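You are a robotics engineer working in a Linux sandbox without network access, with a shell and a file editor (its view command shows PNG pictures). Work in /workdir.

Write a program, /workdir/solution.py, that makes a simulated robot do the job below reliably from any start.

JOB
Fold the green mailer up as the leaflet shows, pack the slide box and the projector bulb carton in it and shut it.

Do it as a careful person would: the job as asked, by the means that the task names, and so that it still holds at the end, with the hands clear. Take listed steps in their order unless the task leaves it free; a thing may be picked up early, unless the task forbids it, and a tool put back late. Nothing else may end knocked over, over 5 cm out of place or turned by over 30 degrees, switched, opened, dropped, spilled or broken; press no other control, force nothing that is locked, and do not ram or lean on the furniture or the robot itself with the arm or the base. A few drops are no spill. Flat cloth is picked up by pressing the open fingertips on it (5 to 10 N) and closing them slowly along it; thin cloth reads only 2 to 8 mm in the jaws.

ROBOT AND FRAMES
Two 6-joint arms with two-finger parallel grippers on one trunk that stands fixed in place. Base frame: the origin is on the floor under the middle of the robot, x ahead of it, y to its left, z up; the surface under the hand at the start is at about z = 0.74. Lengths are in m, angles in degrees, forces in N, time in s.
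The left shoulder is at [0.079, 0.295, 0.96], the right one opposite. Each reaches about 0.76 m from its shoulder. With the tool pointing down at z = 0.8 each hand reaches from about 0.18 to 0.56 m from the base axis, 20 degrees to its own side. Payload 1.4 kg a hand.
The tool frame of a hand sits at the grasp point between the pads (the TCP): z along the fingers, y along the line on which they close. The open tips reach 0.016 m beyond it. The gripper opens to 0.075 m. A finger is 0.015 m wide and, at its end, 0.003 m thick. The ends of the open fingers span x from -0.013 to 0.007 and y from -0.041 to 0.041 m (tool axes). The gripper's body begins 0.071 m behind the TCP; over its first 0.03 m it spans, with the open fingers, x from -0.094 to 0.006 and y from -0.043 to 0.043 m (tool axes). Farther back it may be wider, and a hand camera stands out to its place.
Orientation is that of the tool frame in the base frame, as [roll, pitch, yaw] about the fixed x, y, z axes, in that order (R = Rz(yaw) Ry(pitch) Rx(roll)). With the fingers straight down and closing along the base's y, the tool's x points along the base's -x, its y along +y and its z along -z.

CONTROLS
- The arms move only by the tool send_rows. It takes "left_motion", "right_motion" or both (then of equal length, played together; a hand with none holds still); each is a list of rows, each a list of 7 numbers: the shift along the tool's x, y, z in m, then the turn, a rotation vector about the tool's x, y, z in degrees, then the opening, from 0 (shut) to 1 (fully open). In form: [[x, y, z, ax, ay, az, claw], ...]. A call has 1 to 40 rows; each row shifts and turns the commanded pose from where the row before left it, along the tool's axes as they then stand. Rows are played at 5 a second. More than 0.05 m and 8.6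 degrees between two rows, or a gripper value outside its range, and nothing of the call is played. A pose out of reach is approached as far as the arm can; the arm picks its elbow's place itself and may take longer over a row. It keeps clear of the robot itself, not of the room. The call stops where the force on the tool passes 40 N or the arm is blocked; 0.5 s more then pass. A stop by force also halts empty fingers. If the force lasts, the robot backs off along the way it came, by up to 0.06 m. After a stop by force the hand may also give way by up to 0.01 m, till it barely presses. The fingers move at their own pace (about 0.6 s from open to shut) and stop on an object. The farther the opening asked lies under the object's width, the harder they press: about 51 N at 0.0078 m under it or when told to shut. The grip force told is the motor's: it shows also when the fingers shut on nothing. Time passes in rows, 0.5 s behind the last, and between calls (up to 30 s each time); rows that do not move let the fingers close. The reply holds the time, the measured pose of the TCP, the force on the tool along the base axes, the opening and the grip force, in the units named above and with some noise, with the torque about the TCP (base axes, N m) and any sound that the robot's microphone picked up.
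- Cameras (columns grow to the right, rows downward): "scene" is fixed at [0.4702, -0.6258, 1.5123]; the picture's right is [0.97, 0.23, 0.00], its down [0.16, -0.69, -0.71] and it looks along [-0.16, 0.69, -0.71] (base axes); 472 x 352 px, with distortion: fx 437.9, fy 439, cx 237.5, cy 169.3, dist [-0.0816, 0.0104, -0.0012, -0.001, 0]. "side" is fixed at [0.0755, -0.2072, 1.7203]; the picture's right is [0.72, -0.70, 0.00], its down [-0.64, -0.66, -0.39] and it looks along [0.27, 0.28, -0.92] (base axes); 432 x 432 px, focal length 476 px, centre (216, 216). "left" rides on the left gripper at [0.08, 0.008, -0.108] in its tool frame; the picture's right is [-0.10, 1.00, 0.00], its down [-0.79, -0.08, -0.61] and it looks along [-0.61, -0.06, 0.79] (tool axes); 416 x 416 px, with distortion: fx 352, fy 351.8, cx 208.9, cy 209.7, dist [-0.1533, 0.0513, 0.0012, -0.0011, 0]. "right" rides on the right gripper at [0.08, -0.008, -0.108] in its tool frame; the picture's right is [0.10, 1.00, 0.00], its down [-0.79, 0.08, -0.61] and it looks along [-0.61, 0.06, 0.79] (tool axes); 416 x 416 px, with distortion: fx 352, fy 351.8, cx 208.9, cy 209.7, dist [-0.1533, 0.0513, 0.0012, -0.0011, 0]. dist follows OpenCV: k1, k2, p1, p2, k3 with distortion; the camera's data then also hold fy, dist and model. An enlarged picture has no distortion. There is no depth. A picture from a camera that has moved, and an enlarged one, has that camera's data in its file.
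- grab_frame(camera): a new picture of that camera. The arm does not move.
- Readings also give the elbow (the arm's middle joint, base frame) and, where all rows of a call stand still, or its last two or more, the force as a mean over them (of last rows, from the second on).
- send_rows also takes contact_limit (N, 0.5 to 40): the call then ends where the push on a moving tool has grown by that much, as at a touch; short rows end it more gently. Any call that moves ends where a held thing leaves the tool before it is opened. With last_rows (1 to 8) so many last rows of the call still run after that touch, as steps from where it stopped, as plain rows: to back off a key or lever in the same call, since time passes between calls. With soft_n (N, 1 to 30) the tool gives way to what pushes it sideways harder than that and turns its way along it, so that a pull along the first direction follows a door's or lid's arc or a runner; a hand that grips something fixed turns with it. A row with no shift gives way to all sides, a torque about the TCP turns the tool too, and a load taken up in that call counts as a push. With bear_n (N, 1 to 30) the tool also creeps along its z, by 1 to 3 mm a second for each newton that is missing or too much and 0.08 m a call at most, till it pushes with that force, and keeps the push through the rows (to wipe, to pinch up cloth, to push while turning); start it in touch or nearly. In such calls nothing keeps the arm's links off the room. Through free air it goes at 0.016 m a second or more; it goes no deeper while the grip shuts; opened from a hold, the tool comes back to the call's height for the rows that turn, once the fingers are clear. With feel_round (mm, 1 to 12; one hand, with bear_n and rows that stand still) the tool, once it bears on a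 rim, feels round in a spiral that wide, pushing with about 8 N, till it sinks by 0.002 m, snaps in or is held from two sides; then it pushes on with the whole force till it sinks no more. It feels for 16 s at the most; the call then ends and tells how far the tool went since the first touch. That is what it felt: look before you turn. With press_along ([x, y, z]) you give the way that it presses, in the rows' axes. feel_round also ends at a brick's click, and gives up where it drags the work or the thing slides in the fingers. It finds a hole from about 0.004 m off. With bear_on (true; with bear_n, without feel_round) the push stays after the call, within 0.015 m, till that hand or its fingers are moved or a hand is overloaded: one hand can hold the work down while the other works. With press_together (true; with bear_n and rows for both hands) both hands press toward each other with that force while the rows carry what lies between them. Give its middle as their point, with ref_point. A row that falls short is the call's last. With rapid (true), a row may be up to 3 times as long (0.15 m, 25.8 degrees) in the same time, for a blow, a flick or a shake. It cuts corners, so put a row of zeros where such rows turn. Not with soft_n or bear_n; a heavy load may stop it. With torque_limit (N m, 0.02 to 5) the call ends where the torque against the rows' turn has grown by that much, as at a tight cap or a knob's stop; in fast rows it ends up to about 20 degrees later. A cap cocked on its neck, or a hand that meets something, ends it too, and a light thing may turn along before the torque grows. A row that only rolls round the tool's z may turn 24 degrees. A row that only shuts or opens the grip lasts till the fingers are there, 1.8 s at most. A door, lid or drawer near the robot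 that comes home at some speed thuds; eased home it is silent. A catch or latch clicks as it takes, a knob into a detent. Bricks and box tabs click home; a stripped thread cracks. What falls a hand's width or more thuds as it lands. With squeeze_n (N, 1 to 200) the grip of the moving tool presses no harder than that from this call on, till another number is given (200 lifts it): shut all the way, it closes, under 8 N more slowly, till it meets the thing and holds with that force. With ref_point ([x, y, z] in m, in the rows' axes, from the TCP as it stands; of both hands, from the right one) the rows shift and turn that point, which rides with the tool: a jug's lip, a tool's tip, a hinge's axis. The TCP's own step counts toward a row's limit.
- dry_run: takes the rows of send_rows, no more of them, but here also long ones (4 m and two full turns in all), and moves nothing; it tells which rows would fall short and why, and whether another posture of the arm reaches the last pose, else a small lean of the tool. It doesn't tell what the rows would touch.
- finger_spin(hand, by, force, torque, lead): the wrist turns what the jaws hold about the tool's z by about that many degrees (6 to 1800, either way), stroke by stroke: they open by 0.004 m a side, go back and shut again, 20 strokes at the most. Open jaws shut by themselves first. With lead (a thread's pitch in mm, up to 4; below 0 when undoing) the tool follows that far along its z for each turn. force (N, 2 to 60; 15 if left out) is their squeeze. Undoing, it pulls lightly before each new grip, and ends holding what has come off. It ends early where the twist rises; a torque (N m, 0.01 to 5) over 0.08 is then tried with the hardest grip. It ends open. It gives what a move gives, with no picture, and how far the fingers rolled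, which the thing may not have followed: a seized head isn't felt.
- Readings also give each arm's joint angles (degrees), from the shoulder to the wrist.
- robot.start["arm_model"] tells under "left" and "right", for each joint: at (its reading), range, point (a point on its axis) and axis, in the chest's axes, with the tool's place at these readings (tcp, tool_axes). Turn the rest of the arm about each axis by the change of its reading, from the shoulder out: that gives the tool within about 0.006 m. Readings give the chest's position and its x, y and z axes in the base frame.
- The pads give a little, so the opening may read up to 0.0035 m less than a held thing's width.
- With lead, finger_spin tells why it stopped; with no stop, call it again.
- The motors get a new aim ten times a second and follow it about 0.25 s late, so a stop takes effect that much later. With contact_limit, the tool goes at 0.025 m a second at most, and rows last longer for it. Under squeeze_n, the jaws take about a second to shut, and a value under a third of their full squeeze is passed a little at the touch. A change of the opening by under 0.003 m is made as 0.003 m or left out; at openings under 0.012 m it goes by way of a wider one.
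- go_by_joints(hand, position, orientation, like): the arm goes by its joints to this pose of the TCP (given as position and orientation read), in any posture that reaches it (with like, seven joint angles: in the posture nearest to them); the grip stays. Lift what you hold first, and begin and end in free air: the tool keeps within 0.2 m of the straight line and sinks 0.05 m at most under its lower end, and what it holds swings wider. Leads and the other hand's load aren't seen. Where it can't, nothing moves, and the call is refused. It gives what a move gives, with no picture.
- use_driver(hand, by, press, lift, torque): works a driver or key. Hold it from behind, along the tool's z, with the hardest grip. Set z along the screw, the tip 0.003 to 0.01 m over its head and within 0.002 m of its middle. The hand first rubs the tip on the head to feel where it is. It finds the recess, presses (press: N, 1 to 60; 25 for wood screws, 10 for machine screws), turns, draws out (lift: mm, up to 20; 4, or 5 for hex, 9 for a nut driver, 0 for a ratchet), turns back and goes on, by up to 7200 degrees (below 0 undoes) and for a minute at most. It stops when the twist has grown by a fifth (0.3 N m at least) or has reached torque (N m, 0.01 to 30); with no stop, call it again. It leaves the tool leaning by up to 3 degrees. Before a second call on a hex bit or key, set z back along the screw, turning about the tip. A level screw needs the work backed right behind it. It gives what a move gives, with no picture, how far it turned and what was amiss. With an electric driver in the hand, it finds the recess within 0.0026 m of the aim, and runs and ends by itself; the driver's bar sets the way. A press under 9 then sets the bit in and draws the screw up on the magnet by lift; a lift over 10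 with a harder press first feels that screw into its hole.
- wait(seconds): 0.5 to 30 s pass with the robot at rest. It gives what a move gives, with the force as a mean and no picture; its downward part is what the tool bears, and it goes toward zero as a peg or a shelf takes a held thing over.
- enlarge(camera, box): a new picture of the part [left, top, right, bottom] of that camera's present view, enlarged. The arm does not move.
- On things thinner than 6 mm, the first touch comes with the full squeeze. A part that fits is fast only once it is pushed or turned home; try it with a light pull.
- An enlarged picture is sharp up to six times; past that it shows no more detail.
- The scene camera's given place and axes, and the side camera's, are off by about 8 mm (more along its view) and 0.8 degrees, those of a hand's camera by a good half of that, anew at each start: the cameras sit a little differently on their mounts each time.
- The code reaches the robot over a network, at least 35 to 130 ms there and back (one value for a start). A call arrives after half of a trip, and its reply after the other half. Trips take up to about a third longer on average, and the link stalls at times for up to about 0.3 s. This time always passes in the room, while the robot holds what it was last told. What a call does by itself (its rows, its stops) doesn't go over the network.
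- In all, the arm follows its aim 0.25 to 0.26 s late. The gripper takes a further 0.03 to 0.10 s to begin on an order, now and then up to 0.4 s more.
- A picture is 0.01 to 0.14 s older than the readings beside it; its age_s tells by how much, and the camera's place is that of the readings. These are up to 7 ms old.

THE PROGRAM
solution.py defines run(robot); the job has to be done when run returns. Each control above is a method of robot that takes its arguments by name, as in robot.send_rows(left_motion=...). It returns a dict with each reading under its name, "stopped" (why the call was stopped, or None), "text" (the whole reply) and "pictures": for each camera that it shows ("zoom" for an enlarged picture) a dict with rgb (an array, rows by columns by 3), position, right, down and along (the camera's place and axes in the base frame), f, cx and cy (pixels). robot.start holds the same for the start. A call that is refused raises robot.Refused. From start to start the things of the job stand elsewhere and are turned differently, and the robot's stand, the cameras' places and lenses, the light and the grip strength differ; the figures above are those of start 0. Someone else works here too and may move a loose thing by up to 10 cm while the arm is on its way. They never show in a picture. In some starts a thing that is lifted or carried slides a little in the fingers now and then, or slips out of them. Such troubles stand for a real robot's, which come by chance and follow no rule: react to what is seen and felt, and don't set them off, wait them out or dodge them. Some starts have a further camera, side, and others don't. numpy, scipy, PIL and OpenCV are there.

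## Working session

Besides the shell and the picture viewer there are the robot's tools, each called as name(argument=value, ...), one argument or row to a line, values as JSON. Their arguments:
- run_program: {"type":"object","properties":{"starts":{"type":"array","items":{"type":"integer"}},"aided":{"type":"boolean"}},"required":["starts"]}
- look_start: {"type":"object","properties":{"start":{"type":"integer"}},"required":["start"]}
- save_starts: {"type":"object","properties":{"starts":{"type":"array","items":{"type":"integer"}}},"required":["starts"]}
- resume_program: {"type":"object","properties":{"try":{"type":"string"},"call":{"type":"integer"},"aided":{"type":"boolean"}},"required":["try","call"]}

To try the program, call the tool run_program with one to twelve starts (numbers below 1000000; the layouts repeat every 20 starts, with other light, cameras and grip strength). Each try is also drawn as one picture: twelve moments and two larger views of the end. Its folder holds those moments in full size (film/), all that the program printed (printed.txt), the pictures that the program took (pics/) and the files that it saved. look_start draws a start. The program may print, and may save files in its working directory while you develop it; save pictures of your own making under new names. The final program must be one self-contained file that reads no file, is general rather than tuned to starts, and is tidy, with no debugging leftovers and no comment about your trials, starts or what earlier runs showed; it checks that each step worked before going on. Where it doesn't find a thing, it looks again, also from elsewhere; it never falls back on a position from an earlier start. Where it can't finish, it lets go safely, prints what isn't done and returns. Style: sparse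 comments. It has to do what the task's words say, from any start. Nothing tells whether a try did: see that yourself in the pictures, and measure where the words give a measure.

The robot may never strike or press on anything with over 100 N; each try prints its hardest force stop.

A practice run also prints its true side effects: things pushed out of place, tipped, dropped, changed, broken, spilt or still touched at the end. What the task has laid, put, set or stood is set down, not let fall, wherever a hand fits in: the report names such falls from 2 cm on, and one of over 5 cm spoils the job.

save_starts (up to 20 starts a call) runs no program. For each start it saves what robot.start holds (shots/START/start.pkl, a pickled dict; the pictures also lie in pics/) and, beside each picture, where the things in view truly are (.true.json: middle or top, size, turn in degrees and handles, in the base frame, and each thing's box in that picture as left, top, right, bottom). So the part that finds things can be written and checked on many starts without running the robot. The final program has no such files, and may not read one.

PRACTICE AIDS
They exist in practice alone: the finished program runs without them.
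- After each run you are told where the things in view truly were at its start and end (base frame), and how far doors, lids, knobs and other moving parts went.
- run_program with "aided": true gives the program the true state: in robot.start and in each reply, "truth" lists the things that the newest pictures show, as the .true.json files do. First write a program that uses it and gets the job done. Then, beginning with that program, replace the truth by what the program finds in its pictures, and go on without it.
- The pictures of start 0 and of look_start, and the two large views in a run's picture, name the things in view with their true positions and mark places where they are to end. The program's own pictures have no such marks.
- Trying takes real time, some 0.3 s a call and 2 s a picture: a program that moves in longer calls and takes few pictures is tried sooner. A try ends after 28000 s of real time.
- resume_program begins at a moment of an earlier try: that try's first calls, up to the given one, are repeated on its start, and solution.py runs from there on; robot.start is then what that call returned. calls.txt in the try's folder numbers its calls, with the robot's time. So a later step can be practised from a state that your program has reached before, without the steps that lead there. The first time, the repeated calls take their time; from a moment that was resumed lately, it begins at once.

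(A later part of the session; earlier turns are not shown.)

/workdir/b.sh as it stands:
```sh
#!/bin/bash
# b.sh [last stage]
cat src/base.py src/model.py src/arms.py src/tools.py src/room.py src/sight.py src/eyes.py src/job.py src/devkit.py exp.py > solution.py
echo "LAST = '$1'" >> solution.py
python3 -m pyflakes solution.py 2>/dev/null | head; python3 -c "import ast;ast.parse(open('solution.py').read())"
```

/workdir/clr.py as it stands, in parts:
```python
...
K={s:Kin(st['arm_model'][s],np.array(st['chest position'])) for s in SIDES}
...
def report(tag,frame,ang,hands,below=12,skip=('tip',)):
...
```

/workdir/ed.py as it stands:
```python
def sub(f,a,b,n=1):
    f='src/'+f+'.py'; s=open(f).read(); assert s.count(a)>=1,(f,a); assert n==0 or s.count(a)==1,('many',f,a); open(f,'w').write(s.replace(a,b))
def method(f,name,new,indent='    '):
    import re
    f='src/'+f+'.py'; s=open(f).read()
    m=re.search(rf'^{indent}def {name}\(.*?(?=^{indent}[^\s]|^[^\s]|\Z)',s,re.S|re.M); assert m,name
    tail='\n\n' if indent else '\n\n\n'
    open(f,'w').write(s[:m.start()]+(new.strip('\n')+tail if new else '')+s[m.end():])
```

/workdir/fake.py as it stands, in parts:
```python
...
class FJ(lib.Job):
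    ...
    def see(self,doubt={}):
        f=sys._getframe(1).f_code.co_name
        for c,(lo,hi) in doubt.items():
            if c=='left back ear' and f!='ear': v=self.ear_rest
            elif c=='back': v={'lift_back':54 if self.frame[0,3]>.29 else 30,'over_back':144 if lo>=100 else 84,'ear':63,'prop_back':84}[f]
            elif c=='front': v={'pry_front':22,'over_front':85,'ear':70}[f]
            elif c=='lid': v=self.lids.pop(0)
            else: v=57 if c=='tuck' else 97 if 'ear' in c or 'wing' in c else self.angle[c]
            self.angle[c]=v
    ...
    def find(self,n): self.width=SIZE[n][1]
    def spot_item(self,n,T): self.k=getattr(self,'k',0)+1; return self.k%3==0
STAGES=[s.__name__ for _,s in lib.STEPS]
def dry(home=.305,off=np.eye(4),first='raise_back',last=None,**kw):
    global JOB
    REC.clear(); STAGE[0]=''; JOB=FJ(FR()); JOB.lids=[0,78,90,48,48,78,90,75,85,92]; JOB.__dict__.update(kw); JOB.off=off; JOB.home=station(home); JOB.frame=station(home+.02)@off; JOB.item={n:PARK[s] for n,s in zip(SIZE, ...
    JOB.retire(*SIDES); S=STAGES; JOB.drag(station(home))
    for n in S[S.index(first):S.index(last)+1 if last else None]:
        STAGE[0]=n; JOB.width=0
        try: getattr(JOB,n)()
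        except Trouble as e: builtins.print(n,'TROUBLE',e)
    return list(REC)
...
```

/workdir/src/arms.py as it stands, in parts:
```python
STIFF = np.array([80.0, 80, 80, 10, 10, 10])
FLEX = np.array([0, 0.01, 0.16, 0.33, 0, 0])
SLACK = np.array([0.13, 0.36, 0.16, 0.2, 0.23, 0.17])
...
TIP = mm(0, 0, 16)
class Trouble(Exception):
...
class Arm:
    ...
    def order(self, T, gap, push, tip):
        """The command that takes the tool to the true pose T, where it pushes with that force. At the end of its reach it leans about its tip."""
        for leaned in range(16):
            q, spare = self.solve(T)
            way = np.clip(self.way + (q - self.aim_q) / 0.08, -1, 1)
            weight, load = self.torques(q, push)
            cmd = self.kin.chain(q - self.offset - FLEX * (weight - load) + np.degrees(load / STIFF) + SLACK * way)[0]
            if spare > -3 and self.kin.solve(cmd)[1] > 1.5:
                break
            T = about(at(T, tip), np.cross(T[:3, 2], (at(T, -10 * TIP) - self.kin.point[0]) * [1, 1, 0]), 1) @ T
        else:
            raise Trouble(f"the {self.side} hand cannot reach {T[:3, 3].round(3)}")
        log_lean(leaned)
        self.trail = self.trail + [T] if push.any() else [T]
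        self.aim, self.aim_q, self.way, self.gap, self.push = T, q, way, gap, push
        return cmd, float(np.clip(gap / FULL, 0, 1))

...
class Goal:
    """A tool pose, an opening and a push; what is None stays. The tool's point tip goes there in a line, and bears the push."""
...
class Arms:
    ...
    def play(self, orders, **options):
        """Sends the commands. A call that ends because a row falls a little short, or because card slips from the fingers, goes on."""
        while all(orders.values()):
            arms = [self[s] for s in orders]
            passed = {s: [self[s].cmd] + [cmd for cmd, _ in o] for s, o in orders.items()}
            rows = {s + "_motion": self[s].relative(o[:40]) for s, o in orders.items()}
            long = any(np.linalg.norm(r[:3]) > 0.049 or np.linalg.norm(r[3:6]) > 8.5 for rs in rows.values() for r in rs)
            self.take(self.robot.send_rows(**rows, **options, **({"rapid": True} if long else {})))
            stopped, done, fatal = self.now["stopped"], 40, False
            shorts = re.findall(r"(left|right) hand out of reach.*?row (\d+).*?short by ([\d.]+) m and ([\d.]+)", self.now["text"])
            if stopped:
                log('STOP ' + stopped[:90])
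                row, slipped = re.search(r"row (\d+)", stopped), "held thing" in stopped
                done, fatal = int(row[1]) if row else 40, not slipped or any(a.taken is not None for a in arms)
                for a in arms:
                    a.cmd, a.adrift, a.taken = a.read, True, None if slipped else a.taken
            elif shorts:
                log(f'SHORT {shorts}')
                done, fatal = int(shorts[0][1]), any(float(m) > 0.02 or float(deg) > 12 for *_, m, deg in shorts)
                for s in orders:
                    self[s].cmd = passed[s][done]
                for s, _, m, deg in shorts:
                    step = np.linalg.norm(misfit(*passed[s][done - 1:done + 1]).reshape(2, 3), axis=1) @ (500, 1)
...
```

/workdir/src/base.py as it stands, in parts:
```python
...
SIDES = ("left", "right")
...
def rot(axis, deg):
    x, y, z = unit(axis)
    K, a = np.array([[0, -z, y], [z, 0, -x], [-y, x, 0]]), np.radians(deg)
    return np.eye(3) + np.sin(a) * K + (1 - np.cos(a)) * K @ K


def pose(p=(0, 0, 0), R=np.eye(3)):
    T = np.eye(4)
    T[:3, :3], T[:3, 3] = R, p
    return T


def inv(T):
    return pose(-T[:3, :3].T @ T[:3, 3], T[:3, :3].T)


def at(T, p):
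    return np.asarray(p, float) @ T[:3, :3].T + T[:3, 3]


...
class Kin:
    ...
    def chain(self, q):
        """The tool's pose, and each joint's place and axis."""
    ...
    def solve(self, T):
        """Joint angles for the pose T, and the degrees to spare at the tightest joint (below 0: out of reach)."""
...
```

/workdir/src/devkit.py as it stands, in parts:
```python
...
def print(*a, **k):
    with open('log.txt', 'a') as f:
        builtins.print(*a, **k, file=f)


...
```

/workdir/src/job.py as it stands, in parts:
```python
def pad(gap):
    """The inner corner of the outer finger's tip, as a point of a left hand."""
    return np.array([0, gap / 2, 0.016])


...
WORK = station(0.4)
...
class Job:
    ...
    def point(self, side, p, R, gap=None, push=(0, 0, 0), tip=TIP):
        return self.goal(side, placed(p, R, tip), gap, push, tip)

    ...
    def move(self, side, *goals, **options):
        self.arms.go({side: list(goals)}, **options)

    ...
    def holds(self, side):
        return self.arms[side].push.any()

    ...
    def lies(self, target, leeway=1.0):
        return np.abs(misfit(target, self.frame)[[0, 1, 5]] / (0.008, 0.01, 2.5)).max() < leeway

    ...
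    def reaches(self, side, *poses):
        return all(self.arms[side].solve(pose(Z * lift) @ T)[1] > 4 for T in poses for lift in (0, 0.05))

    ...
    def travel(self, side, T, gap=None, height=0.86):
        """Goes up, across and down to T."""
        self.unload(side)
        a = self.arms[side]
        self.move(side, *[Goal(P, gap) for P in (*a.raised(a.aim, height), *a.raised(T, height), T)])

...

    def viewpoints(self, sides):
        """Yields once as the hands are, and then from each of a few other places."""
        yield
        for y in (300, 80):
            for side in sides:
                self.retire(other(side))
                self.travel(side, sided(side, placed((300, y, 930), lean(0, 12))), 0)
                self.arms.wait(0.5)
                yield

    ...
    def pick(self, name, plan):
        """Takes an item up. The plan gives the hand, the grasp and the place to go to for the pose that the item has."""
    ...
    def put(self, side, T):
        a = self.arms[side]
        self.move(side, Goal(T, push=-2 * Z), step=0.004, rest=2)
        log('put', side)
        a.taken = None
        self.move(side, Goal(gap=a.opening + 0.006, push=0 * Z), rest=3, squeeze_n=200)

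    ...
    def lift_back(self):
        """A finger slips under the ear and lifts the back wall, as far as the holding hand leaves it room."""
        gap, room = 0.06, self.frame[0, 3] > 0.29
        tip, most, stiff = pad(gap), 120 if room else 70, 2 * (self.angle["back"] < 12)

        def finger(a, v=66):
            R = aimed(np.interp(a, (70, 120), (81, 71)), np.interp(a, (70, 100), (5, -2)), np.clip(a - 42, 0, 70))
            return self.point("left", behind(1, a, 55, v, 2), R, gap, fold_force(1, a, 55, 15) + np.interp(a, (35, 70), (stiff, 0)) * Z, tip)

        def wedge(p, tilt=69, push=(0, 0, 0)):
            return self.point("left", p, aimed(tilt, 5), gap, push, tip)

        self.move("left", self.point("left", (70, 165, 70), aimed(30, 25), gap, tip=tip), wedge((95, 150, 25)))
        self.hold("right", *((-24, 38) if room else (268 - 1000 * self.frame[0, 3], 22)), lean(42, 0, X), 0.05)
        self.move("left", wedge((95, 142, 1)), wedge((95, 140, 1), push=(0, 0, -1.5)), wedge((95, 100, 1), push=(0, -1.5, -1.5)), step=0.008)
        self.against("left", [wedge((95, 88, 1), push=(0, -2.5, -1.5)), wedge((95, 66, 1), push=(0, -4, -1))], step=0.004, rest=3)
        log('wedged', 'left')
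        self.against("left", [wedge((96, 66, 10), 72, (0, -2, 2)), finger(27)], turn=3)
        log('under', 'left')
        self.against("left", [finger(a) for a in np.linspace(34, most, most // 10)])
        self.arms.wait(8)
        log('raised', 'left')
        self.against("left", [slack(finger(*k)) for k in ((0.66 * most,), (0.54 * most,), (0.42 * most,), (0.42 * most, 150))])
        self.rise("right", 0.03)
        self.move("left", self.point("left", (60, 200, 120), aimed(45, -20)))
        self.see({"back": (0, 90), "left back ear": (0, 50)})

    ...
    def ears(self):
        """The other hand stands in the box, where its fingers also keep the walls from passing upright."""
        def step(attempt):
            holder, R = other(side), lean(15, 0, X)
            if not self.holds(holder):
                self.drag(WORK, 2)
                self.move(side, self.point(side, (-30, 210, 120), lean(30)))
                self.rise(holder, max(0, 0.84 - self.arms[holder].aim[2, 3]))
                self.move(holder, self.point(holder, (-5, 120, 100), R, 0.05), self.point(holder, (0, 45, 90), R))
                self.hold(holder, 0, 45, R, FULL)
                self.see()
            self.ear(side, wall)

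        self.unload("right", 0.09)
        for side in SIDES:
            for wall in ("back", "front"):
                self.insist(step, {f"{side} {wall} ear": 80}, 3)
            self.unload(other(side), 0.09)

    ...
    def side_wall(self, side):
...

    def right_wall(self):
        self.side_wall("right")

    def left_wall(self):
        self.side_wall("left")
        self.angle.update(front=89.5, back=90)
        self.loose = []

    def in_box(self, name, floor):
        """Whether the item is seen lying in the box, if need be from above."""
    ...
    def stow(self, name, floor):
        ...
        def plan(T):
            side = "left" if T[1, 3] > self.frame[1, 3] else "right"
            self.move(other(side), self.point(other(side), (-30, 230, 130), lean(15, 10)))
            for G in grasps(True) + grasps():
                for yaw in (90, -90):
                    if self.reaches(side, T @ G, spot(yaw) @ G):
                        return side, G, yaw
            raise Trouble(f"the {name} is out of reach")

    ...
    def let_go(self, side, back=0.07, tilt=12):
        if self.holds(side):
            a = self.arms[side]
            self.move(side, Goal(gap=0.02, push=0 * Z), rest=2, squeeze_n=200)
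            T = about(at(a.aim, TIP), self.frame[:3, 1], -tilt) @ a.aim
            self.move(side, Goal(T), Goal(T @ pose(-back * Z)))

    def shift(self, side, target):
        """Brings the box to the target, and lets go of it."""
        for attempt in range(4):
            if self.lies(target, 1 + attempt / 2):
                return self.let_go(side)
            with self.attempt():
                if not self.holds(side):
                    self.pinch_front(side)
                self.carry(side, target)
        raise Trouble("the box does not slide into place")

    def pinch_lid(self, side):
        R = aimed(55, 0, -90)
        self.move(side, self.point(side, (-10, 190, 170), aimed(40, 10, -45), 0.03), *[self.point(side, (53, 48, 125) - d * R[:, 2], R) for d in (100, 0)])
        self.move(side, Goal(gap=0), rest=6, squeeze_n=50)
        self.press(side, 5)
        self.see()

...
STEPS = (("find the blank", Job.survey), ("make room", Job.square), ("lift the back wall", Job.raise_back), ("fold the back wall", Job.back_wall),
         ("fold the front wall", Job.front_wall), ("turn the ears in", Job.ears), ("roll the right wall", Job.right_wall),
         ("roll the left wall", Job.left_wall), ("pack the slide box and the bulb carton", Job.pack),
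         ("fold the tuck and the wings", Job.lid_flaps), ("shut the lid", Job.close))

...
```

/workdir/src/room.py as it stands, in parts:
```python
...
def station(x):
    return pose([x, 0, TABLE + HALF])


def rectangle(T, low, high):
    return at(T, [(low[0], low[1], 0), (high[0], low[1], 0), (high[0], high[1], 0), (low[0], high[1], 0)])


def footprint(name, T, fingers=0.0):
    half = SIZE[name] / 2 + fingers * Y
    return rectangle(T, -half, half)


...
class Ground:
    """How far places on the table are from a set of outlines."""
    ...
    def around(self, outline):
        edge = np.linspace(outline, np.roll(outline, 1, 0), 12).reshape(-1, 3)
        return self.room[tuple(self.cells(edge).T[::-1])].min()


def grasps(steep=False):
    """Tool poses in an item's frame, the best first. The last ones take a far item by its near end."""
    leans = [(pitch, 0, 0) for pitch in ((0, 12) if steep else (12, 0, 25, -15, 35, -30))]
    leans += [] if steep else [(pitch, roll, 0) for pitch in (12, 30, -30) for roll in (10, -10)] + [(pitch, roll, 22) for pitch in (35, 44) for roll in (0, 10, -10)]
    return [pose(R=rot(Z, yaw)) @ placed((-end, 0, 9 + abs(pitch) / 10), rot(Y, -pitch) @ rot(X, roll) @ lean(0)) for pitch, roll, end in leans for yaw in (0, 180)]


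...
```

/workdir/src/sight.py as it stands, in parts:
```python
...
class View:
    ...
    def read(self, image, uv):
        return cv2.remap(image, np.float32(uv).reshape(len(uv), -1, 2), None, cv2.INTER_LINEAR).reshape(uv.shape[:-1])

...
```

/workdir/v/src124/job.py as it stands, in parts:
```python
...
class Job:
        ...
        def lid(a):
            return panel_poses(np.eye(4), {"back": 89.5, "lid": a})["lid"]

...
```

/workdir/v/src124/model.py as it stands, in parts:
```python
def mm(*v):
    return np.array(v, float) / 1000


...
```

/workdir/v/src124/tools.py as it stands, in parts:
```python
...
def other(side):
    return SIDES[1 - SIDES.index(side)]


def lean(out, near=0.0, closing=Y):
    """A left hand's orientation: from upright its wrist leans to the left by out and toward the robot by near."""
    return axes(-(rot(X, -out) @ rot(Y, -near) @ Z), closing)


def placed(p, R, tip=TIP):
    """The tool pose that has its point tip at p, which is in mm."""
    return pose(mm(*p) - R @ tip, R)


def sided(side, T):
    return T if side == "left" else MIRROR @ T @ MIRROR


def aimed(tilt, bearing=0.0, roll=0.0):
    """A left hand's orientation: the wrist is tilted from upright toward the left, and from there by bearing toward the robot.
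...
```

```bash
cd /workdir; cat clr.py; ls runs/126_start1/film; grep -n "^1[12][0-9]\|^13[0-4]" runs/126_start1/calls.txt | cut -c1-120 | head -30
```

```text
import pickle
for f in ('base','model','arms'): exec(open(f'/workdir/src/{f}.py').read())
from scipy.spatial.distance import cdist
st=pickle.load(open('/workdir/shots/18/start.pkl','rb'))
K={s:Kin(st['arm_model'][s],np.array(st['chest position'])) for s in SIDES}
def line(a,b,r,step=8):
    a,b=np.array(a,float),np.array(b,float); n=max(2,int(np.linalg.norm(b-a)/step)+1)
    return np.c_[np.linspace(a,b,n),np.full(n,r)]
import functools
@functools.lru_cache(None)
def hand(gap,sign):
    P={}; f=[]; t0=[]
    for z,x0 in ((15,-5),(10,-11),(4,-17),(-3,-24),(-11,-32),(-20,-41),(-30,-52),(-40,-66),(-52,-96)):
        r=(2.5+.28*(16-z))/2
        for s in (1,-1): (t0 if z>5 else f).append(line([6-r,s*(gap/2+r),z],[x0+r,s*(gap/2+r),z],r))
    P['tip']=np.vstack(t0); P['finger']=np.vstack(f)
    w=max(44,gap/2+27)
    P['rail']=np.vstack([line([-91,y,z],[-1,y,z],7,10) for y in np.linspace(-37,37,7) for z in (-67,-81)]+[line([-91,s*(w-5),-65],[-1,s*(w-5),-65],5,10) for s in (1,-1)])
    P['box']=line([-85,-5,-97],[-85,5,-97],12)
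    P['cyl']=line([-44,0,-100],[-44,0,-170],29,15)
    P['cam']=np.vstack([line([-15,0,-122],[80,8*sign,-122],6),line([88,8*sign,-121],[88,8*sign,-121],18)])
    return {k:v/1000 for k,v in P.items()}
def body(s,T,gap):
    k=K[s]; q,m=k.solve(T); F,p,a=k.chain(q)
    P={n:np.c_[at(T,v[:,:3]),v[:,3]] for n,v in hand(round(gap*1000),1 if s=='left' else -1).items()}
    w=at(T,[-.044,0,-.166])
    P['m5']=line(w*1e3,(w+a[4]*.042)*1e3,30,15)/1e3
    P['j4']=line(p[3]*1e3,p[4]*1e3,32,15)/1e3
    P['fore']=line(p[2]*1e3,p[3]*1e3,32,15)/1e3
    return P,q,m
def poly_d(Q,O):
    A,B=O,np.roll(O,-1,0); E=B-A; D=Q[:,None]-A
    t=np.clip((D*E).sum(2)/(E*E).sum(1),0,1); d=np.linalg.norm(D-t[...,None]*E,axis=2).min(1)
    c=((A[:,1]>Q[:,1:])!=(B[:,1]>Q[:,1:]))&(Q[:,:1]<A[:,0]+(Q[:,1:]-A[:,1])*E[:,0]/np.where(E[:,1]==0,1e-12,E[:,1]))
    return np.where(c.sum(1)%2,0,d)
def dists(P,frame,ang):
    out={}; names=list(P); S=np.vstack([P[n] for n in names]); idx=np.cumsum([0]+[len(P[n]) for n in names[:-1]])
    def put(k,d):
        for n,v in zip(names,np.minimum.reduceat(d-S[:,3],idx)): out[n,k]=v*1000
    for k,T in panel_poses(frame,ang).items():
        if abs(T[2,2]-1)<1e-6 and T[2,3]<.742: continue
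        Q=at(inv(T),S[:,:3]); put(k,np.hypot(poly_d(Q[:,:2],PANELS[k][3]),Q[:,2])-HALF)
    put('table',S[:,2]-.743)
    d=np.maximum(np.array([-1,-1,.80])-S[:,:3],S[:,:3]-[.16,1,.89]); put('plate',np.linalg.norm(np.maximum(d,0),axis=1)+np.minimum(d.max(1),0))
    return out
def report(tag,frame,ang,hands,below=12,skip=('tip',)):
    B={}; s=tag
    for side,(T,gap) in hands.items():
        P,q,m=body(side,T,gap); B[side]=P; d=dists(P,frame,ang)
        s+=f" | {side[0]} q{q.round().astype(int).tolist()} sp{m:.0f} "+" ".join(f"{a}/{b.replace('left ','L').replace('right ','R')}:{v:.0f}" for (a,b),v in sorted(d.items(),key=lambda kv:kv[1]) if v<below and a not in skip)
    if len(B)==2:
        d={(i,j):(cdist(a[:,:3],b[:,:3])-a[:,3:]-b[:,3]).min()*1000 for i,a in B['left'].items() for j,b in B['right'].items()}
        k=min(d,key=d.get); s+=f" | LR {k[0]}/{k[1]}:{d[k]:.0f}"
    print(s)
00_0s.png
01_23s.png
02_49s.png
03_85s.png
04_108s.png
05_146s.png
06_191s.png
07_251s.png
08_324s.png
09_454s.png
10_561s.png
11_660s.png
110:110 136.2 s send_rows
111:111 138.3 s send_rows
112:112 145.5 s send_rows
113:113 148.7 s send_rows
114:114 150.5 s send_rows
115:115 150.6 s enlarge
116:116 150.7 s grab_frame
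117:117 150.8 s enlarge
118:118 155.0 s send_rows
119:119 157.6 s send_rows
120:120 158.7 s send_rows
121:121 160.1 s send_rows
122:122 162.8 s send_rows
123:123 165.8 s send_rows
124:124 167.2 s send_rows
125:125 172.0 s send_rows
126:126 180.6 s wait
127:127 183.8 s send_rows
128:128 185.6 s send_rows
129:129 187.4 s send_rows
130:130 187.5 s enlarge
131:131 187.6 s grab_frame
132:132 187.7 s grab_frame
133:133 187.8 s enlarge
134:134 191.1 s wait
```

```bash
cd /workdir; cat > g4.py <<'EOF'
import fake, clr, numpy as np
from fake import *
R=dry(.305,last='raise_back'); R=[r for r in R if r[0]=='raise_back']
right=None; k=0
for i,r in enumerate(R):
    if r[1]=='right': right=(r[2],r[3]); continue
    p=1000*at(inv(r[4])@r[2],pad(.06)); a=np.degrees(np.arctan2(p[2],p[0]-51.7))
    if r[3]>.059 and r[3]<.061 and a>60 and right:
        k+=1
        if k%3==0:
            for lag in (0,):
                clr.report(f'{i} a={a:.0f} v={p[1]:.0f}',r[4],{'back':a+2-lag,'left back ear':17},{'left':(r[2],r[3]),'right':right},below=10)
EOF
python3 g4.py 2>&1 | sed 's/q\[[^]]*\] //g' | cut -c1-220
```

```text
Traceback (most recent call last):
  File "/workdir/g4.py", line 7, in <module>
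    p=1000*at(inv(r[4])@r[2],pad(.06)); a=np.degrees(np.arctan2(p[2],p[0]-51.7))
                             ^^^
NameError: name 'pad' is not defined
```

```bash
cd /workdir; sed -i 's/pad(.06)/lib.pad(.06)/' g4.py; python3 g4.py 2>&1 | sed 's/q\[[^]]*\] //g' | cut -c1-220
```

```text
57 a=64 v=160 | l sp49 finger/Lwing:-3 | r sp37  | LR tip/finger:309
133 a=71 v=66 | l sp16 finger/back:-4 finger/Lback ear:-3 rail/Lwing:2 finger/lid:6 finger/Lwing:7 | r sp33 finger/table:4 | LR tip/finger:68
139 a=83 v=66 | l sp16 finger/back:-3 rail/Lwing:-3 finger/Lback ear:-2 finger/Lwing:4 finger/lid:6 | r sp33 finger/table:4 | LR tip/finger:65
145 a=94 v=66 | l sp17 rail/Lwing:-4 finger/back:-2 finger/Lback ear:-1 finger/Lwing:1 finger/lid:6 cyl/Lwing:9 | r sp33 finger/table:4 rail/lid:8 | LR tip/finger:69
151 a=106 v=66 | l sp19 rail/Lwing:-4 finger/Lwing:-1 finger/back:-1 finger/Lback ear:-1 cam/table:4 finger/lid:7 | r sp33 finger/lid:-9 rail/lid:-8 rail/Rwing:-3 cyl/Rwing:-0 rail/Rback ear:4 finger/table:4 finger/Rwing
157 a=110 v=66 | l sp20 finger/Lwing:-9 rail/Lwing:-6 finger/back:-1 finger/Lback ear:-1 cam/table:5 finger/lid:8 | r sp33 finger/lid:-12 cyl/Rwing:-10 rail/Rwing:-8 rail/lid:-8 cyl/lid:-2 box/lid:-2 box/tuck:-0 finger/R
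163 a=85 v=66 | l sp16 finger/back:-3 finger/Lback ear:-2 rail/Lwing:-2 finger/Lwing:1 finger/lid:8 | r sp33 finger/table:4 | LR tip/finger:65
169 a=68 v=66 | l sp15 finger/back:-4 finger/Lback ear:-3 rail/Lwing:3 finger/lid:7 finger/Lwing:7 | r sp33 finger/table:4 | LR tip/finger:70
190 a=70 v=186 | l sp27  | r sp34  | LR tip/finger:176
193 a=81 v=220 | l sp17  | r sp34  | LR tip/finger:191
```

```bash
cd /workdir; for s in 11 16; do echo "### $s"; awk 'p{print} $1=="=="&&$2=="left_wall"{p=1}' runs/126_start$s/log.txt | grep -v '^lag\|pry1\|slide ' | cut -c1-170 | head -70; done; grep -B3 -A3 STOP runs/126_start19/log.txt | cut -c1-170
```

```text
### 11
picked l [31 313 8] e [2 2 -2] g53.6 
STOP stopped in row 4 (left hand): the held thing left the tool; the commanded pose is now the 
Drawing back, as a move ended early (stopped in row 4 (left hand): the held thing left the tool; the commanded pose is now the measured one).
drift
 @447 locate [418 -12] -3   Lwi=0? Lto=86? Lin=93? Rto=86? Rin=93?
picked l [32 305 8] e [-2 2 -2] g53.6 
 @470 stow [420 -14] -3   Lwi=0/6 Lto=86/93 Lin=93/86 Rto=86/80 Rin=93/100
put l [6 -0 13] e [-5 2 -2] g53.6 
 @480 stow [419 -13] -2   
 @485 item bulb  0.80 [451 -271 740] [-1 1 1 0]
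picked r [42 -256 8] e [1 1 0] g39.1 
 @491 stow [420 -14] -2   
put r [6 0 32] e [1 0 -0] g39.1 
 @501 stow [419 -14] -2   
 @503 item bulb  1.00 [426 -17 762] [-0 1 0 0]
== pack 504 t=689
pinched r [-52 -48 44] e [1 1 1] g2.8 
 @511 pinch_front [422 -13] -2   Lwi=0?
 @517 carry [373 1] -1   Lwi=0/6 Lto=86?
 @526 pinch_lid [379 -1] -1   Lto=86/93 Lin=93?
Drawing back, as the right hand cannot reach [ 0.421 -0.061  0.875].
~8 ~8  @537 locate [376 1] -1   tu=0? Lwi=0? Lto=86? Rto=86? Rin=93?
 @543 pinch_lid [381 -1] -1   Lwi=0/6 Lto=86/93 Rto=86/80 Rin=93/100
~8 ~9 ~9 ~8 Drawing back, as the right hand cannot reach [ 0.424 -0.061  0.875].
~8 ~8  @554 locate [378 1] -1   tu=1? Lwi=0? Lto=86? Rto=86? Rin=93?
 @560 pinch_lid [384 -0] -1   Lwi=0/6 Lto=86/93 Rto=86/80 Rin=93/100
~8 ~9 ~9 ~9 Drawing back, as the right hand cannot reach [ 0.426 -0.061  0.875].
~8 ~8 ~8  @571 locate [381 1] -1   tu=1? Lwi=0? Lto=86? Rto=86? Rin=93?
 @577 pinch_lid [387 -1] -1   Lwi=0/6 Lto=86/93 Rto=86/80 Rin=93/100
~8 ~9 ~9 ~9 ~8 Drawing back, as the right hand cannot reach [ 0.429 -0.061  0.875].
~8 ~8  @588 locate [385 1] -1   tu=1? Lwi=0? Lto=86? Rto=86? Rin=93?
TROUBLE the crease 'tuck' does not stay folded
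### 16
picked l [11 319 8] e [1 -0 -1] g53.8 
 @402 stow [409 -15] -8   
put l [6 0 13] e [-1 -1 -1] g53.8 
 @411 stow [411 -15] -8   
 @415 item bulb  0.95 [449 -271 740] [0 -0 1 1]
picked r [72 -249 8] e [-2 1 -2] g39.0 
 @420 stow [390 -6] -17 E[39 -12 25] s0.1 
Drawing back, as the mailer is not where it should be.
put r [72 -249 8] e [-4 1 -2] g39.0 
 @432 locate [411 -13] -7 E[59 -4 35] s0.0 Lwi=0? Lto=86? Lin=93? Rto=86? Rin=93?
 @437 locate [371 29] -42   Lto=86/91
 @438 item bulb  0.09 [361 -9 762] [81 -262 22 48]
TROUBLE the left hand cannot reach [0.462 0.235 0.899]
 @223 pry_front [398 1] -0   fr=11 ba=72 Lwi=0?
pry1 l [-79 66 2] e [-1 -1 -1] g69.8 
pry2 l [-75 66 19] e [-3 2 -3] g60.5 
STOP stopped in row 2 (left hand): the held thing left the tool; the commanded pose is now the 
drift
 @234 pry_front [400 4] -0   fr=18
fold l [-6 -70 26] e [-9 0 7] g0.0 
--
pinched r [-53 -48 44] e [1 1 -0] g2.7 
 @386 pinch_front [412 20] -1   
 @394 raise_flap [411 17] -2   Lwi=0? Lou=6 Lto=5 Lin=5
STOP stopped in row 6 (left hand): the force on the tool passed its limit at 40 N (the readings
Drawing back, as a move ended early (stopped in row 6 (left hand): the force on the tool passed its limit at 40 N (the readings are from after the stop); the commanded po
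drift
drift
```

```bash
cd /workdir; cat > g5.py <<'EOF'
import fake, clr, numpy as np
from fake import *
R=dry(.305)
last=None
for i,r in enumerate(R):
    k=clr.K[r[1]]; q,m=k.solve(r[2]); F,p,a=k.chain(q)
    J=np.vstack([np.cross(a,F[:3,3]-p).T,a.T]); g=np.linalg.norm(np.linalg.inv(J.T)[:3]*np.array([.6,.9,.5,.1,.1,.1]),2)
    if m<7 or r[7]>0.5 or g>11:
        key=(r[0],r[1],int(np.argmin(np.minimum(q-k.lo,k.hi-q))))
        if key!=last or i>li+6: print(i,r[0],r[1],q.round().astype(int),f'sp{m:.0f} lean{r[7]:.0f} g{g:.0f}',(1000*at(inv(r[4])@r[2],TIP)).round()); li=i
        last=key
EOF
python3 g5.py | cut -c1-150; grep -n -A2 "^39[3-6]" runs/126_start19/calls.txt | head -8; ls runs/126_start16/pics | tail -22 | tr '\n' ' '
```

```text
475 front_wall left [ 38  55  65  84  73 -55] sp4 lean0 g6 [-76.  66.  75.]
1023 right_wall right [ -2  87  36  85  17 -31] sp3 lean6 g15 [  85. -150.   36.]
1029 right_wall right [  8  85  38  71  16 -14] sp14 lean0 g14 [ 80. -66.  38.]
1044 right_wall right [  1  82  39  84  25 -27] sp4 lean0 g13 [  74. -133.   44.]
1181 right_wall right [ -1  81  41  84  25 -29] sp4 lean1 g12 [  73. -150.   44.]
1199 right_wall right [  1  82  39  84  25 -27] sp4 lean0 g13 [  74. -133.   44.]
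1424 left_wall left [ -1  81  41  84  25 -29] sp4 lean1 g12 [ 73. 150.  44.]
1442 left_wall left [  1  82  39  84  25 -27] sp4 lean0 g13 [ 74. 133.  44.]
1811 lid_flaps left [ 10  31  76  83  63 -40] sp5 lean0 g5 [  4. 183. 190.]
1881 lid_flaps left [-11  46  78  85  39 -32] sp3 lean0 g5 [ 18. 235. 151.]
1996 lid_flaps right [-12  50  77  83  37 -12] sp5 lean0 g5 [  26. -229.  146.]
393:393 622.6 s grab_frame
394:394 622.8 s enlarge
395:395 625.3 s send_rows
396:396 627.5 s send_rows
397-397 631.7 s send_rows
398-398 633.4 s send_rows
464_left.json 464_left.png 465_zoom.json 465_zoom.png 477_zoom.json 477_zoom.png 478_scene.json 478_scene.png 479_right.json 479_right.png 480_left.json 480_left.png 481_side.json 481_side.png 482_zoom.json 482_zoom.png 483_zoom.json 483_zoom.png 484_zoom.json 484_zoom.png 485_zoom.json 485_zoom.png 
```

```bash
cd /workdir; grep survey runs/126_start*/log.txt | grep chi | cut -c1-150; cat > g6.py <<'EOF'
from fake import *
import clr
for x in (.36,.375,.39):
  for tilt,b,roll in ((55,0,-90),(55,10,-90),(55,10,-80),(50,0,-90),(55,5,-85),(55,0,-80)):
    q,m=clr.K['right'].solve(station(x)@sided('right',placed((53,48,125),aimed(tilt,b,roll)))); print(x,tilt,b,roll,q.round(),round(m))
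EOF
python3 g6.py; sed -n '/@385/,/@399/p' runs/126_start19/log.txt | cut -c1-330
```

```text
runs/126_start0/log.txt:survey [12, 12] 28 chi 0.44 0.80 [2 -1 -1] [0 -0 -1 -1 1 3] [-0 0 -1 -0 0 -2]
runs/126_start1/log.txt:survey [11, 11] 26 chi 0.50 0.83 [7 -5 -1] [0 0 -0 -4 -0 -3] [0 0 -1 -2 2 -3]
runs/126_start11/log.txt:survey [11, 11] 26 chi 0.53 1.21 [-0 -1 -0] [1 0 1 -2 3 2] [-1 1 -1 1 -1 -4]
runs/126_start16/log.txt:survey [12, 12] 28 chi 0.48 0.93 [4 -2 0] [1 -0 -0 -2 2 4] [0 0 -0 -2 1 -2]
runs/126_start19/log.txt:survey [12, 12] 28 chi 0.44 0.80 [-1 3 -0] [-1 0 -0 2 -1 -2] [-0 -0 -0 -1 -2 2]
runs/126_start6/log.txt:survey [12, 11] 27 chi 0.53 0.93 [-6 -4 0] [-1 0 0 2 -0 2] [-0 0 -0 0 -1 -1]
0.36 55 0 -90 [ 12.  32. 116.  14.  37. 111.] 7
0.36 55 10 -90 [ 14.  27. 129.  -5.  42. 128.] -10
0.36 55 10 -80 [ 13.  28. 127.  -4.  41. 117.] 1
0.36 50 0 -90 [ 13.  30. 115.  20.  42. 110.] 8
0.36 55 5 -85 [ 13.  30. 122.   5.  39. 114.] 4
0.36 55 0 -80 [ 12.  33. 114.  16.  37. 101.] 17
0.375 55 0 -90 [ 12.  35. 112.  17.  37. 110.] 8
0.375 55 10 -90 [ 13.  29. 125.  -3.  41. 127.] -9
0.375 55 10 -80 [ 13.  30. 123.  -1.  41. 116.] 2
0.375 50 0 -90 [ 13.  33. 110.  22.  42. 110.] 8
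0.375 55 5 -85 [ 12.  32. 118.   7.  39. 114.] 4
0.375 55 0 -80 [ 12.  36. 110.  18.  37. 100.] 18
0.39 55 0 -90 [ 11.  37. 107.  20.  37. 109.] 9
0.39 55 10 -90 [ 13.  31. 120.  -0.  41. 126.] -8
0.39 55 10 -80 [ 12.  32. 118.   1.  41. 116.] 2
0.39 50 0 -90 [ 12.  35. 106.  24.  42. 109.] 9
0.39 55 5 -85 [ 12.  34. 113.  10.  38. 113.] 5
0.39 55 0 -80 [ 11.  38. 105.  21.  37.  99.] 19
```

```bash
cd /workdir; python3 - <<'EOF'
import cv2,glob,numpy as np,re
fs=sorted(glob.glob('runs/126_start16/pics/*.png'))
fs=[f for f in fs if 440<=int(re.search(r'pics/(\d+)',f)[1])<=466]
print([f.split('/')[-1] for f in fs])
ims=[cv2.resize(cv2.imread(f),(300,260)) for f in fs]
for im,f in zip(ims,fs): cv2.putText(im,f.split('/')[-1][:-4],(5,15),0,.5,(0,0,255))
while len(ims)%5: ims.append(ims[0]*0)
cv2.imwrite('v/a.png',np.vstack([np.hstack(ims[i:i+5]) for i in range(0,len(ims),5)]))
EOF
```

```text
['440_left.png', '445_right.png', '446_zoom.png', '453_right.png', '454_left.png', '455_zoom.png', '456_zoom.png', '459_right.png', '464_left.png', '465_zoom.png']
```

```bash
cd /workdir; sed -n '/@386/,/@41/p' runs/126_start19/log.txt | cut -c1-330; python3 - <<'EOF'
import cv2,glob,numpy as np,re
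fs=sorted(glob.glob('runs/126_start16/pics/*.png'))
fs=[f for f in fs if 405<=int(re.search(r'pics/(\d+)',f)[1])<=456 and 'zoom' in f or 'scene' in f and int(re.search(r'pics/(\d+)',f)[1])>400]
fs=fs[-10:]
ims=[cv2.resize(cv2.imread(f),(300,260)) for f in fs]
for im,f in zip(ims,fs): cv2.putText(im,f.split('/')[-1][:-4],(5,15),0,.5,(0,0,255))
while len(ims)%5: ims.append(ims[0]*0)
cv2.imwrite('v/a.png',np.vstack([np.hstack(ims[i:i+5]) for i in range(0,len(ims),5)]))
EOF
sed -n '/== right_wall/,/== left_wall/p' runs/126_start16/log.txt | grep '@' | cut -c1-140
```

```text
 @386 pinch_front [412 20] -1   
 @394 raise_flap [411 17] -2   Lwi=0? Lou=6 Lto=5 Lin=5
STOP stopped in row 6 (left hand): the force on the tool passed its limit at 40 N (the readings
Drawing back, as a move ended early (stopped in row 6 (left hand): the force on the tool passed its limit at 40 N (the readings are from after the stop); the commanded pose is now the measured one).
drift
drift
 @408 locate [406 17] -1   Lou=40? Lto=0? Lin=11/1 Rto=86?
pinched r [-52 -48 44] e [0 2 -4] g2.7 
 @414 pinch_front [408 19] -0 E[-1 4 1]  Lin=11?
 @348 pinch_front [408 10] -3   
 @356 raise_flap [408 8] -3   Lwi=0? Lou=6 Lto=5 Lin=5
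 @361 raise_flap [412 -10] -7   Lwi=0/6 Lou=91 Lto=67 Lin=12
 @370 sweep_in [413 -13] -7   Lto=84
 @381 clamp [411 -13] -8   Lfrea=98/90 Lbaea=96/90 Lto=81 Lin=95/100 Rto=86?
 @386 latch [409 -15] -8   Rto=86/93
 @393 latch [409 -15] -8   Lou=88 Lto=86/91 Lin=93/88
```

View /workdir/v/a.png

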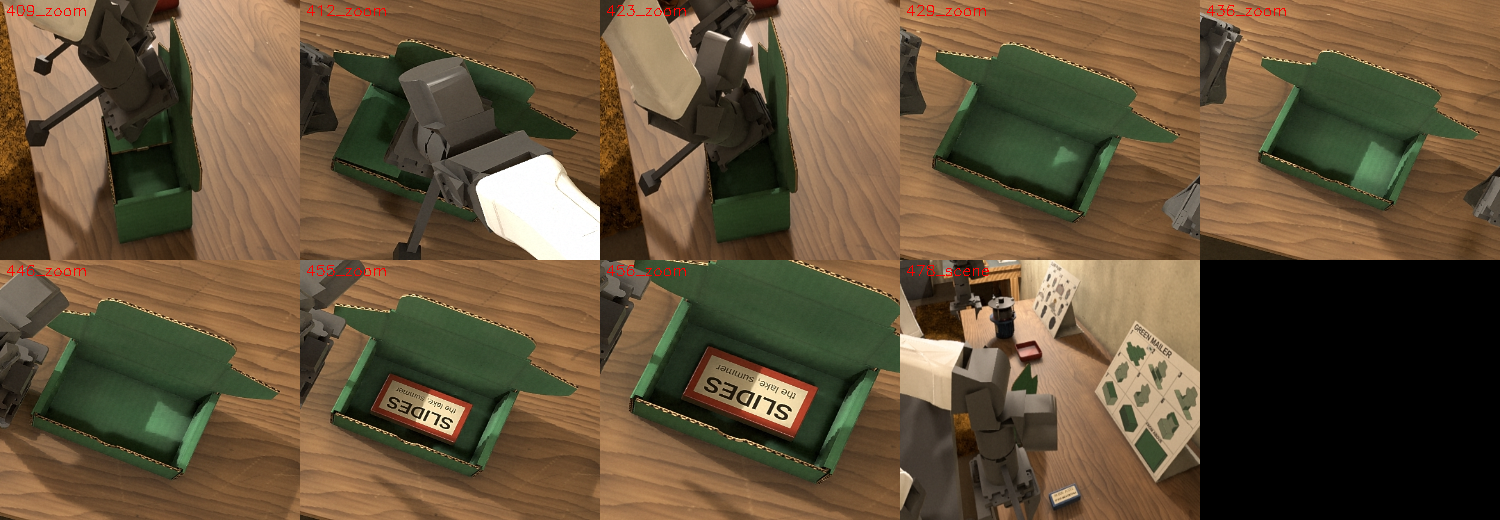

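```bash
cd /workdir; grep -B3 'STOP.*40 N' runs/12[0-9]_start*/log.txt runs/11[0-9]_start*/log.txt | cut -c1-150 | tail -32; sed -n 392,398p runs/126_start19/calls.txt;  sed -n 410,414p runs/126_start6/calls.txt
```

```text
runs/120_start1/log.txt-pry1 l [-80 66 2] e [-4 -1 1] g67.2
runs/120_start1/log.txt:STOP stopped in row 7 (left hand): the force on the tool passed its limit at 40 N (the readings are from after the stop); the 
--
runs/120_start19/log.txt- @128 slide [270 6] -2   
runs/120_start19/log.txt-== square 129 t=162
runs/120_start19/log.txt-pry1 l [77 107 2] e [3 -3 -1] g70.6
runs/120_start19/log.txt:STOP stopped in row 9 (left hand): the force on the tool passed its limit at 40 N (the readings are from after the stop); the
--
runs/120_start2/log.txt-put r [-6 -310 9] e [-5 1 -4] g38.8
runs/120_start2/log.txt- @96 item bulb  0.80 [453 -270 740] [-2 -2 1 0]
runs/120_start2/log.txt- @98 square [351 20] 21   
runs/120_start2/log.txt:STOP stopped in row 4 (right hand): the force on the tool passed its limit at 40 N (the readings are from after the stop); the
--
runs/122_start19/log.txt-== square 111 t=142
runs/122_start19/log.txt- @118 step [272 7] -1   
runs/122_start19/log.txt-pry1 l [77 109 2] e [4 -4 -1] g67.9 
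runs/122_start19/log.txt:STOP stopped in row 9 (left hand): the force on the tool passed its limit at 40 N (the readings are from after the stop); the
--
runs/124_start6/log.txt-pry2 l [67 106 26] e [2 -6 -5] g57.4 
runs/124_start6/log.txt- @200 pry_back [273 1] -0   ba=12 Lbaea=9
runs/124_start6/log.txt-edge 16
runs/124_start6/log.txt:STOP stopped in row 9 (left hand): the force on the tool passed its limit at 40 N (the readings are from after the stop); the 
--
runs/125_start8/log.txt- @119 item slide 0.87 [471 298 740] [-0 1 1 0]
runs/125_start8/log.txt-== square 120 t=148
runs/125_start8/log.txt-pry1 l [80 91 2] e [2 1 -1] g68.3 [-0 1 22]
runs/125_start8/log.txt:STOP stopped in row 9 (left hand): the force on the tool passed its limit at 40 N (the readings
--
runs/126_start19/log.txt-pinched r [-53 -48 44] e [1 1 -0] g2.7 
runs/126_start19/log.txt- @386 pinch_front [412 20] -1   
runs/126_start19/log.txt- @394 raise_flap [411 17] -2   Lwi=0? Lou=6 Lto=5 Lin=5
runs/126_start19/log.txt:STOP stopped in row 6 (left hand): the force on the tool passed its limit at 40 N (the readings
392 622.4 s grab_frame
393 622.6 s grab_frame
394 622.8 s enlarge
395 625.3 s send_rows
396 627.5 s send_rows
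397 631.7 s send_rows
398 633.4 s send_rows
410 595.8 s grab_frame
411 595.9 s enlarge
412 598.5 s send_rows
413 600.3 s send_rows
414 600.4 s enlargegrep: runs/11[0-9]_start*/log.txt: No such file or directory
```

```bash
cd /workdir; cat > e3.py <<'EOF'
from ed import *
sub('job','120 if room else 70','107 if room else 70')
sub('job','((0.66 * most,), (0.54 * most,), (0.42 * most,), (0.42 * most, 150))','((0.75 * most, 70), (0.6 * most, 74), (0.47 * most, 78), (0.47 * most, 150))')
sub('job','((-24, 38) if room','((-24, 45) if room')
sub('job','''        for side in SIDES:
            for wall in ("back", "front"):''','''        for side in SIDES[::-1]:
            for wall in ("back", "front"):''')
sub('job','''    def right_wall(self):
        self.side_wall("right")

    def left_wall(self):
        self.side_wall("left")
''','''    def left_wall(self):
        self.side_wall("left")

    def right_wall(self):
        self.side_wall("right")
''')
sub('job','''("roll the right wall", Job.right_wall),
         ("roll the left wall", Job.left_wall),''','''("roll the left wall", Job.left_wall),
         ("roll the right wall", Job.right_wall),''')
sub('job','R = aimed(55, 0, -90)','R = aimed(55, -2, -87)')
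sub('arms','''            cmd = self.kin.chain(q - self.offset - FLEX * (weight - load) + np.degrees(load / STIFF) + SLACK * way)[0]
''','''            motors = q - self.offset - FLEX * (weight - load) + np.degrees(load / STIFF) + SLACK * way
            motors[5] += np.clip(np.clip(motors[5], self.kin.lo[5] + 2, self.kin.hi[5] - 2) - motors[5], -6, 6)
            cmd = self.kin.chain(motors)[0]
''')
sub('arms','''        """Sends the commands. A call that ends because a row falls a little short, or because card slips from the fingers, goes on."""
''','''        """Sends the commands. A call that ends because a row falls a little short, because card slips from the fingers or at a single jolt, goes on."""
        jolts = 0
''')
sub('arms','''                done, fatal = int(row[1]) if row else 40, not slipped or any(a.taken is not None for a in arms)
''','''                done, jolts = int(row[1]) if row else 40, jolts + (not slipped)
                if slipped:
                    fatal = any(a.taken is not None for a in arms)
                else:
                    fatal = jolts > 1 or any(np.linalg.norm(a.push[:3]) > 19 for a in arms)
                    done = np.argmin(sum(np.linalg.norm([T[:3, 3] - self[s].read[:3, 3] for T in passed[s][:done]], axis=1) for s in orders))
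''')
method('job','stow','''
    def lay_in(self, name, floor):
        """Sets an item down in the box, with the hand tipped back a little to stay off the lid."""
        def spot(yaw, u=7, v=0, z=0):
            return self.frame @ pose(mm(u, v, z + 3) + floor * Z, rot(Y, -5) @ rot(Z, yaw))

        def plan(T):
            side = "left" if T[1, 3] > self.frame[1, 3] else "right"
            self.move(other(side), self.point(other(side), (-30, 230, 130), lean(15, 10)))
            for G in grasps(True) + grasps():
                for yaw in (90, -90):
                    if self.reaches(side, T @ G, spot(yaw) @ G):
                        return side, G, yaw
            raise Trouble(f"the {name} is out of reach")

        def through(*places, step):
            self.move(side, *[Goal(spot(yaw, *p) @ G) for p in places], step=step)

        side, G, yaw = self.pick(name, plan)
        sign, over, low = (1 if side == "left" else -1), 80 - 1000 * floor, 22 - 1000 * floor
        self.travel(side, pose(spot(yaw, -45, sign * 245, low)[:3, 3], self.item[name][:3, :3]) @ G, height=0.772)
        through((-45, sign * 235, low), step=0.025)
        self.see()
        through((-35, sign * 190, low + 5), (-30, sign * 160, over), (-30, sign * 30, over), (-12, 0, over), (-10, 0, over - 25), step=0.025)
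        through((5, 0, 10), step=0.012)
        self.put(side, spot(yaw) @ G)
        through((5, 0, 15), step=0.005)
        through((-10, 0, over - 20), (-25, 0, over + 10), (-30, sign * 200, over + 20), step=0.02)
        self.see()

    def stow(self, name, floor):
        for attempt in range(5):
            with self.attempt():
                if not self.lies(WORK, 3):
                    self.shift(SIDES[attempt % 2], WORK)
                if attempt and self.in_box(name, floor):
                    return
                if attempt:
                    self.find(name)
                if Ground([rectangle(self.frame, mm(-55, -85), mm(55, 85))]).around(footprint(name, self.item[name])) == 0:
                    break
                self.lay_in(name, floor)
        raise Trouble(f"the {name} does not lie in the box")
''')
sub('job','''            if self.lies(target, 1 + attempt / 2):
                return self.let_go(side)
            with self.attempt():
                if not self.holds(side):
''','''            if self.lies(target, 1 + attempt / 2):
                return self.let_go(side)
            with self.attempt():
                if not self.holds(side):
                    self.make_way(other(side))
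''')
sub('job','''            self.move(other(side), self.point(other(side), (-30, 230, 130), lean(15, 10)))
''','''            self.make_way(other(side))
''')
sub('job','''    def viewpoints(self, sides):''','''    def make_way(self, side):
        self.move(side, self.point(side, (-30, 230, 130), lean(15, 10)))

    def viewpoints(self, sides):''')
EOF
python3 e3.py; sed -i 's/return self.k%3==0/return self.k%2==0/' fake.py; python3 fake.py; ./b.sh
```

```text
2401
0.27 raise_back 349 spare 7 lean 0 plate 27
0.27 front_wall 173 spare 4 lean 0 plate 8
0.27 left_wall 285 spare 2 lean 6 plate 63
0.27 right_wall 243 spare 2 lean 1 plate 63
0.27 lid_flaps 347 spare 2 lean 3 plate 75
2238
0.305 raise_back 186 spare 7 lean 0 plate 61
0.305 front_wall 173 spare 4 lean 0 plate 8
0.305 left_wall 285 spare 2 lean 6 plate 63
0.305 right_wall 243 spare 2 lean 1 plate 63
0.305 lid_flaps 347 spare 2 lean 3 plate 75
[(0, 'survey'), (1, 'square'), (2, 'raise_back'), (3, 'back_wall'), (4, 'front_wall'), (5, 'ears'), (6, 'left_wall'), (7, 'right_wall'), (8, 'pack'), (9, 'lid_flaps'), (10, 'close')]
```

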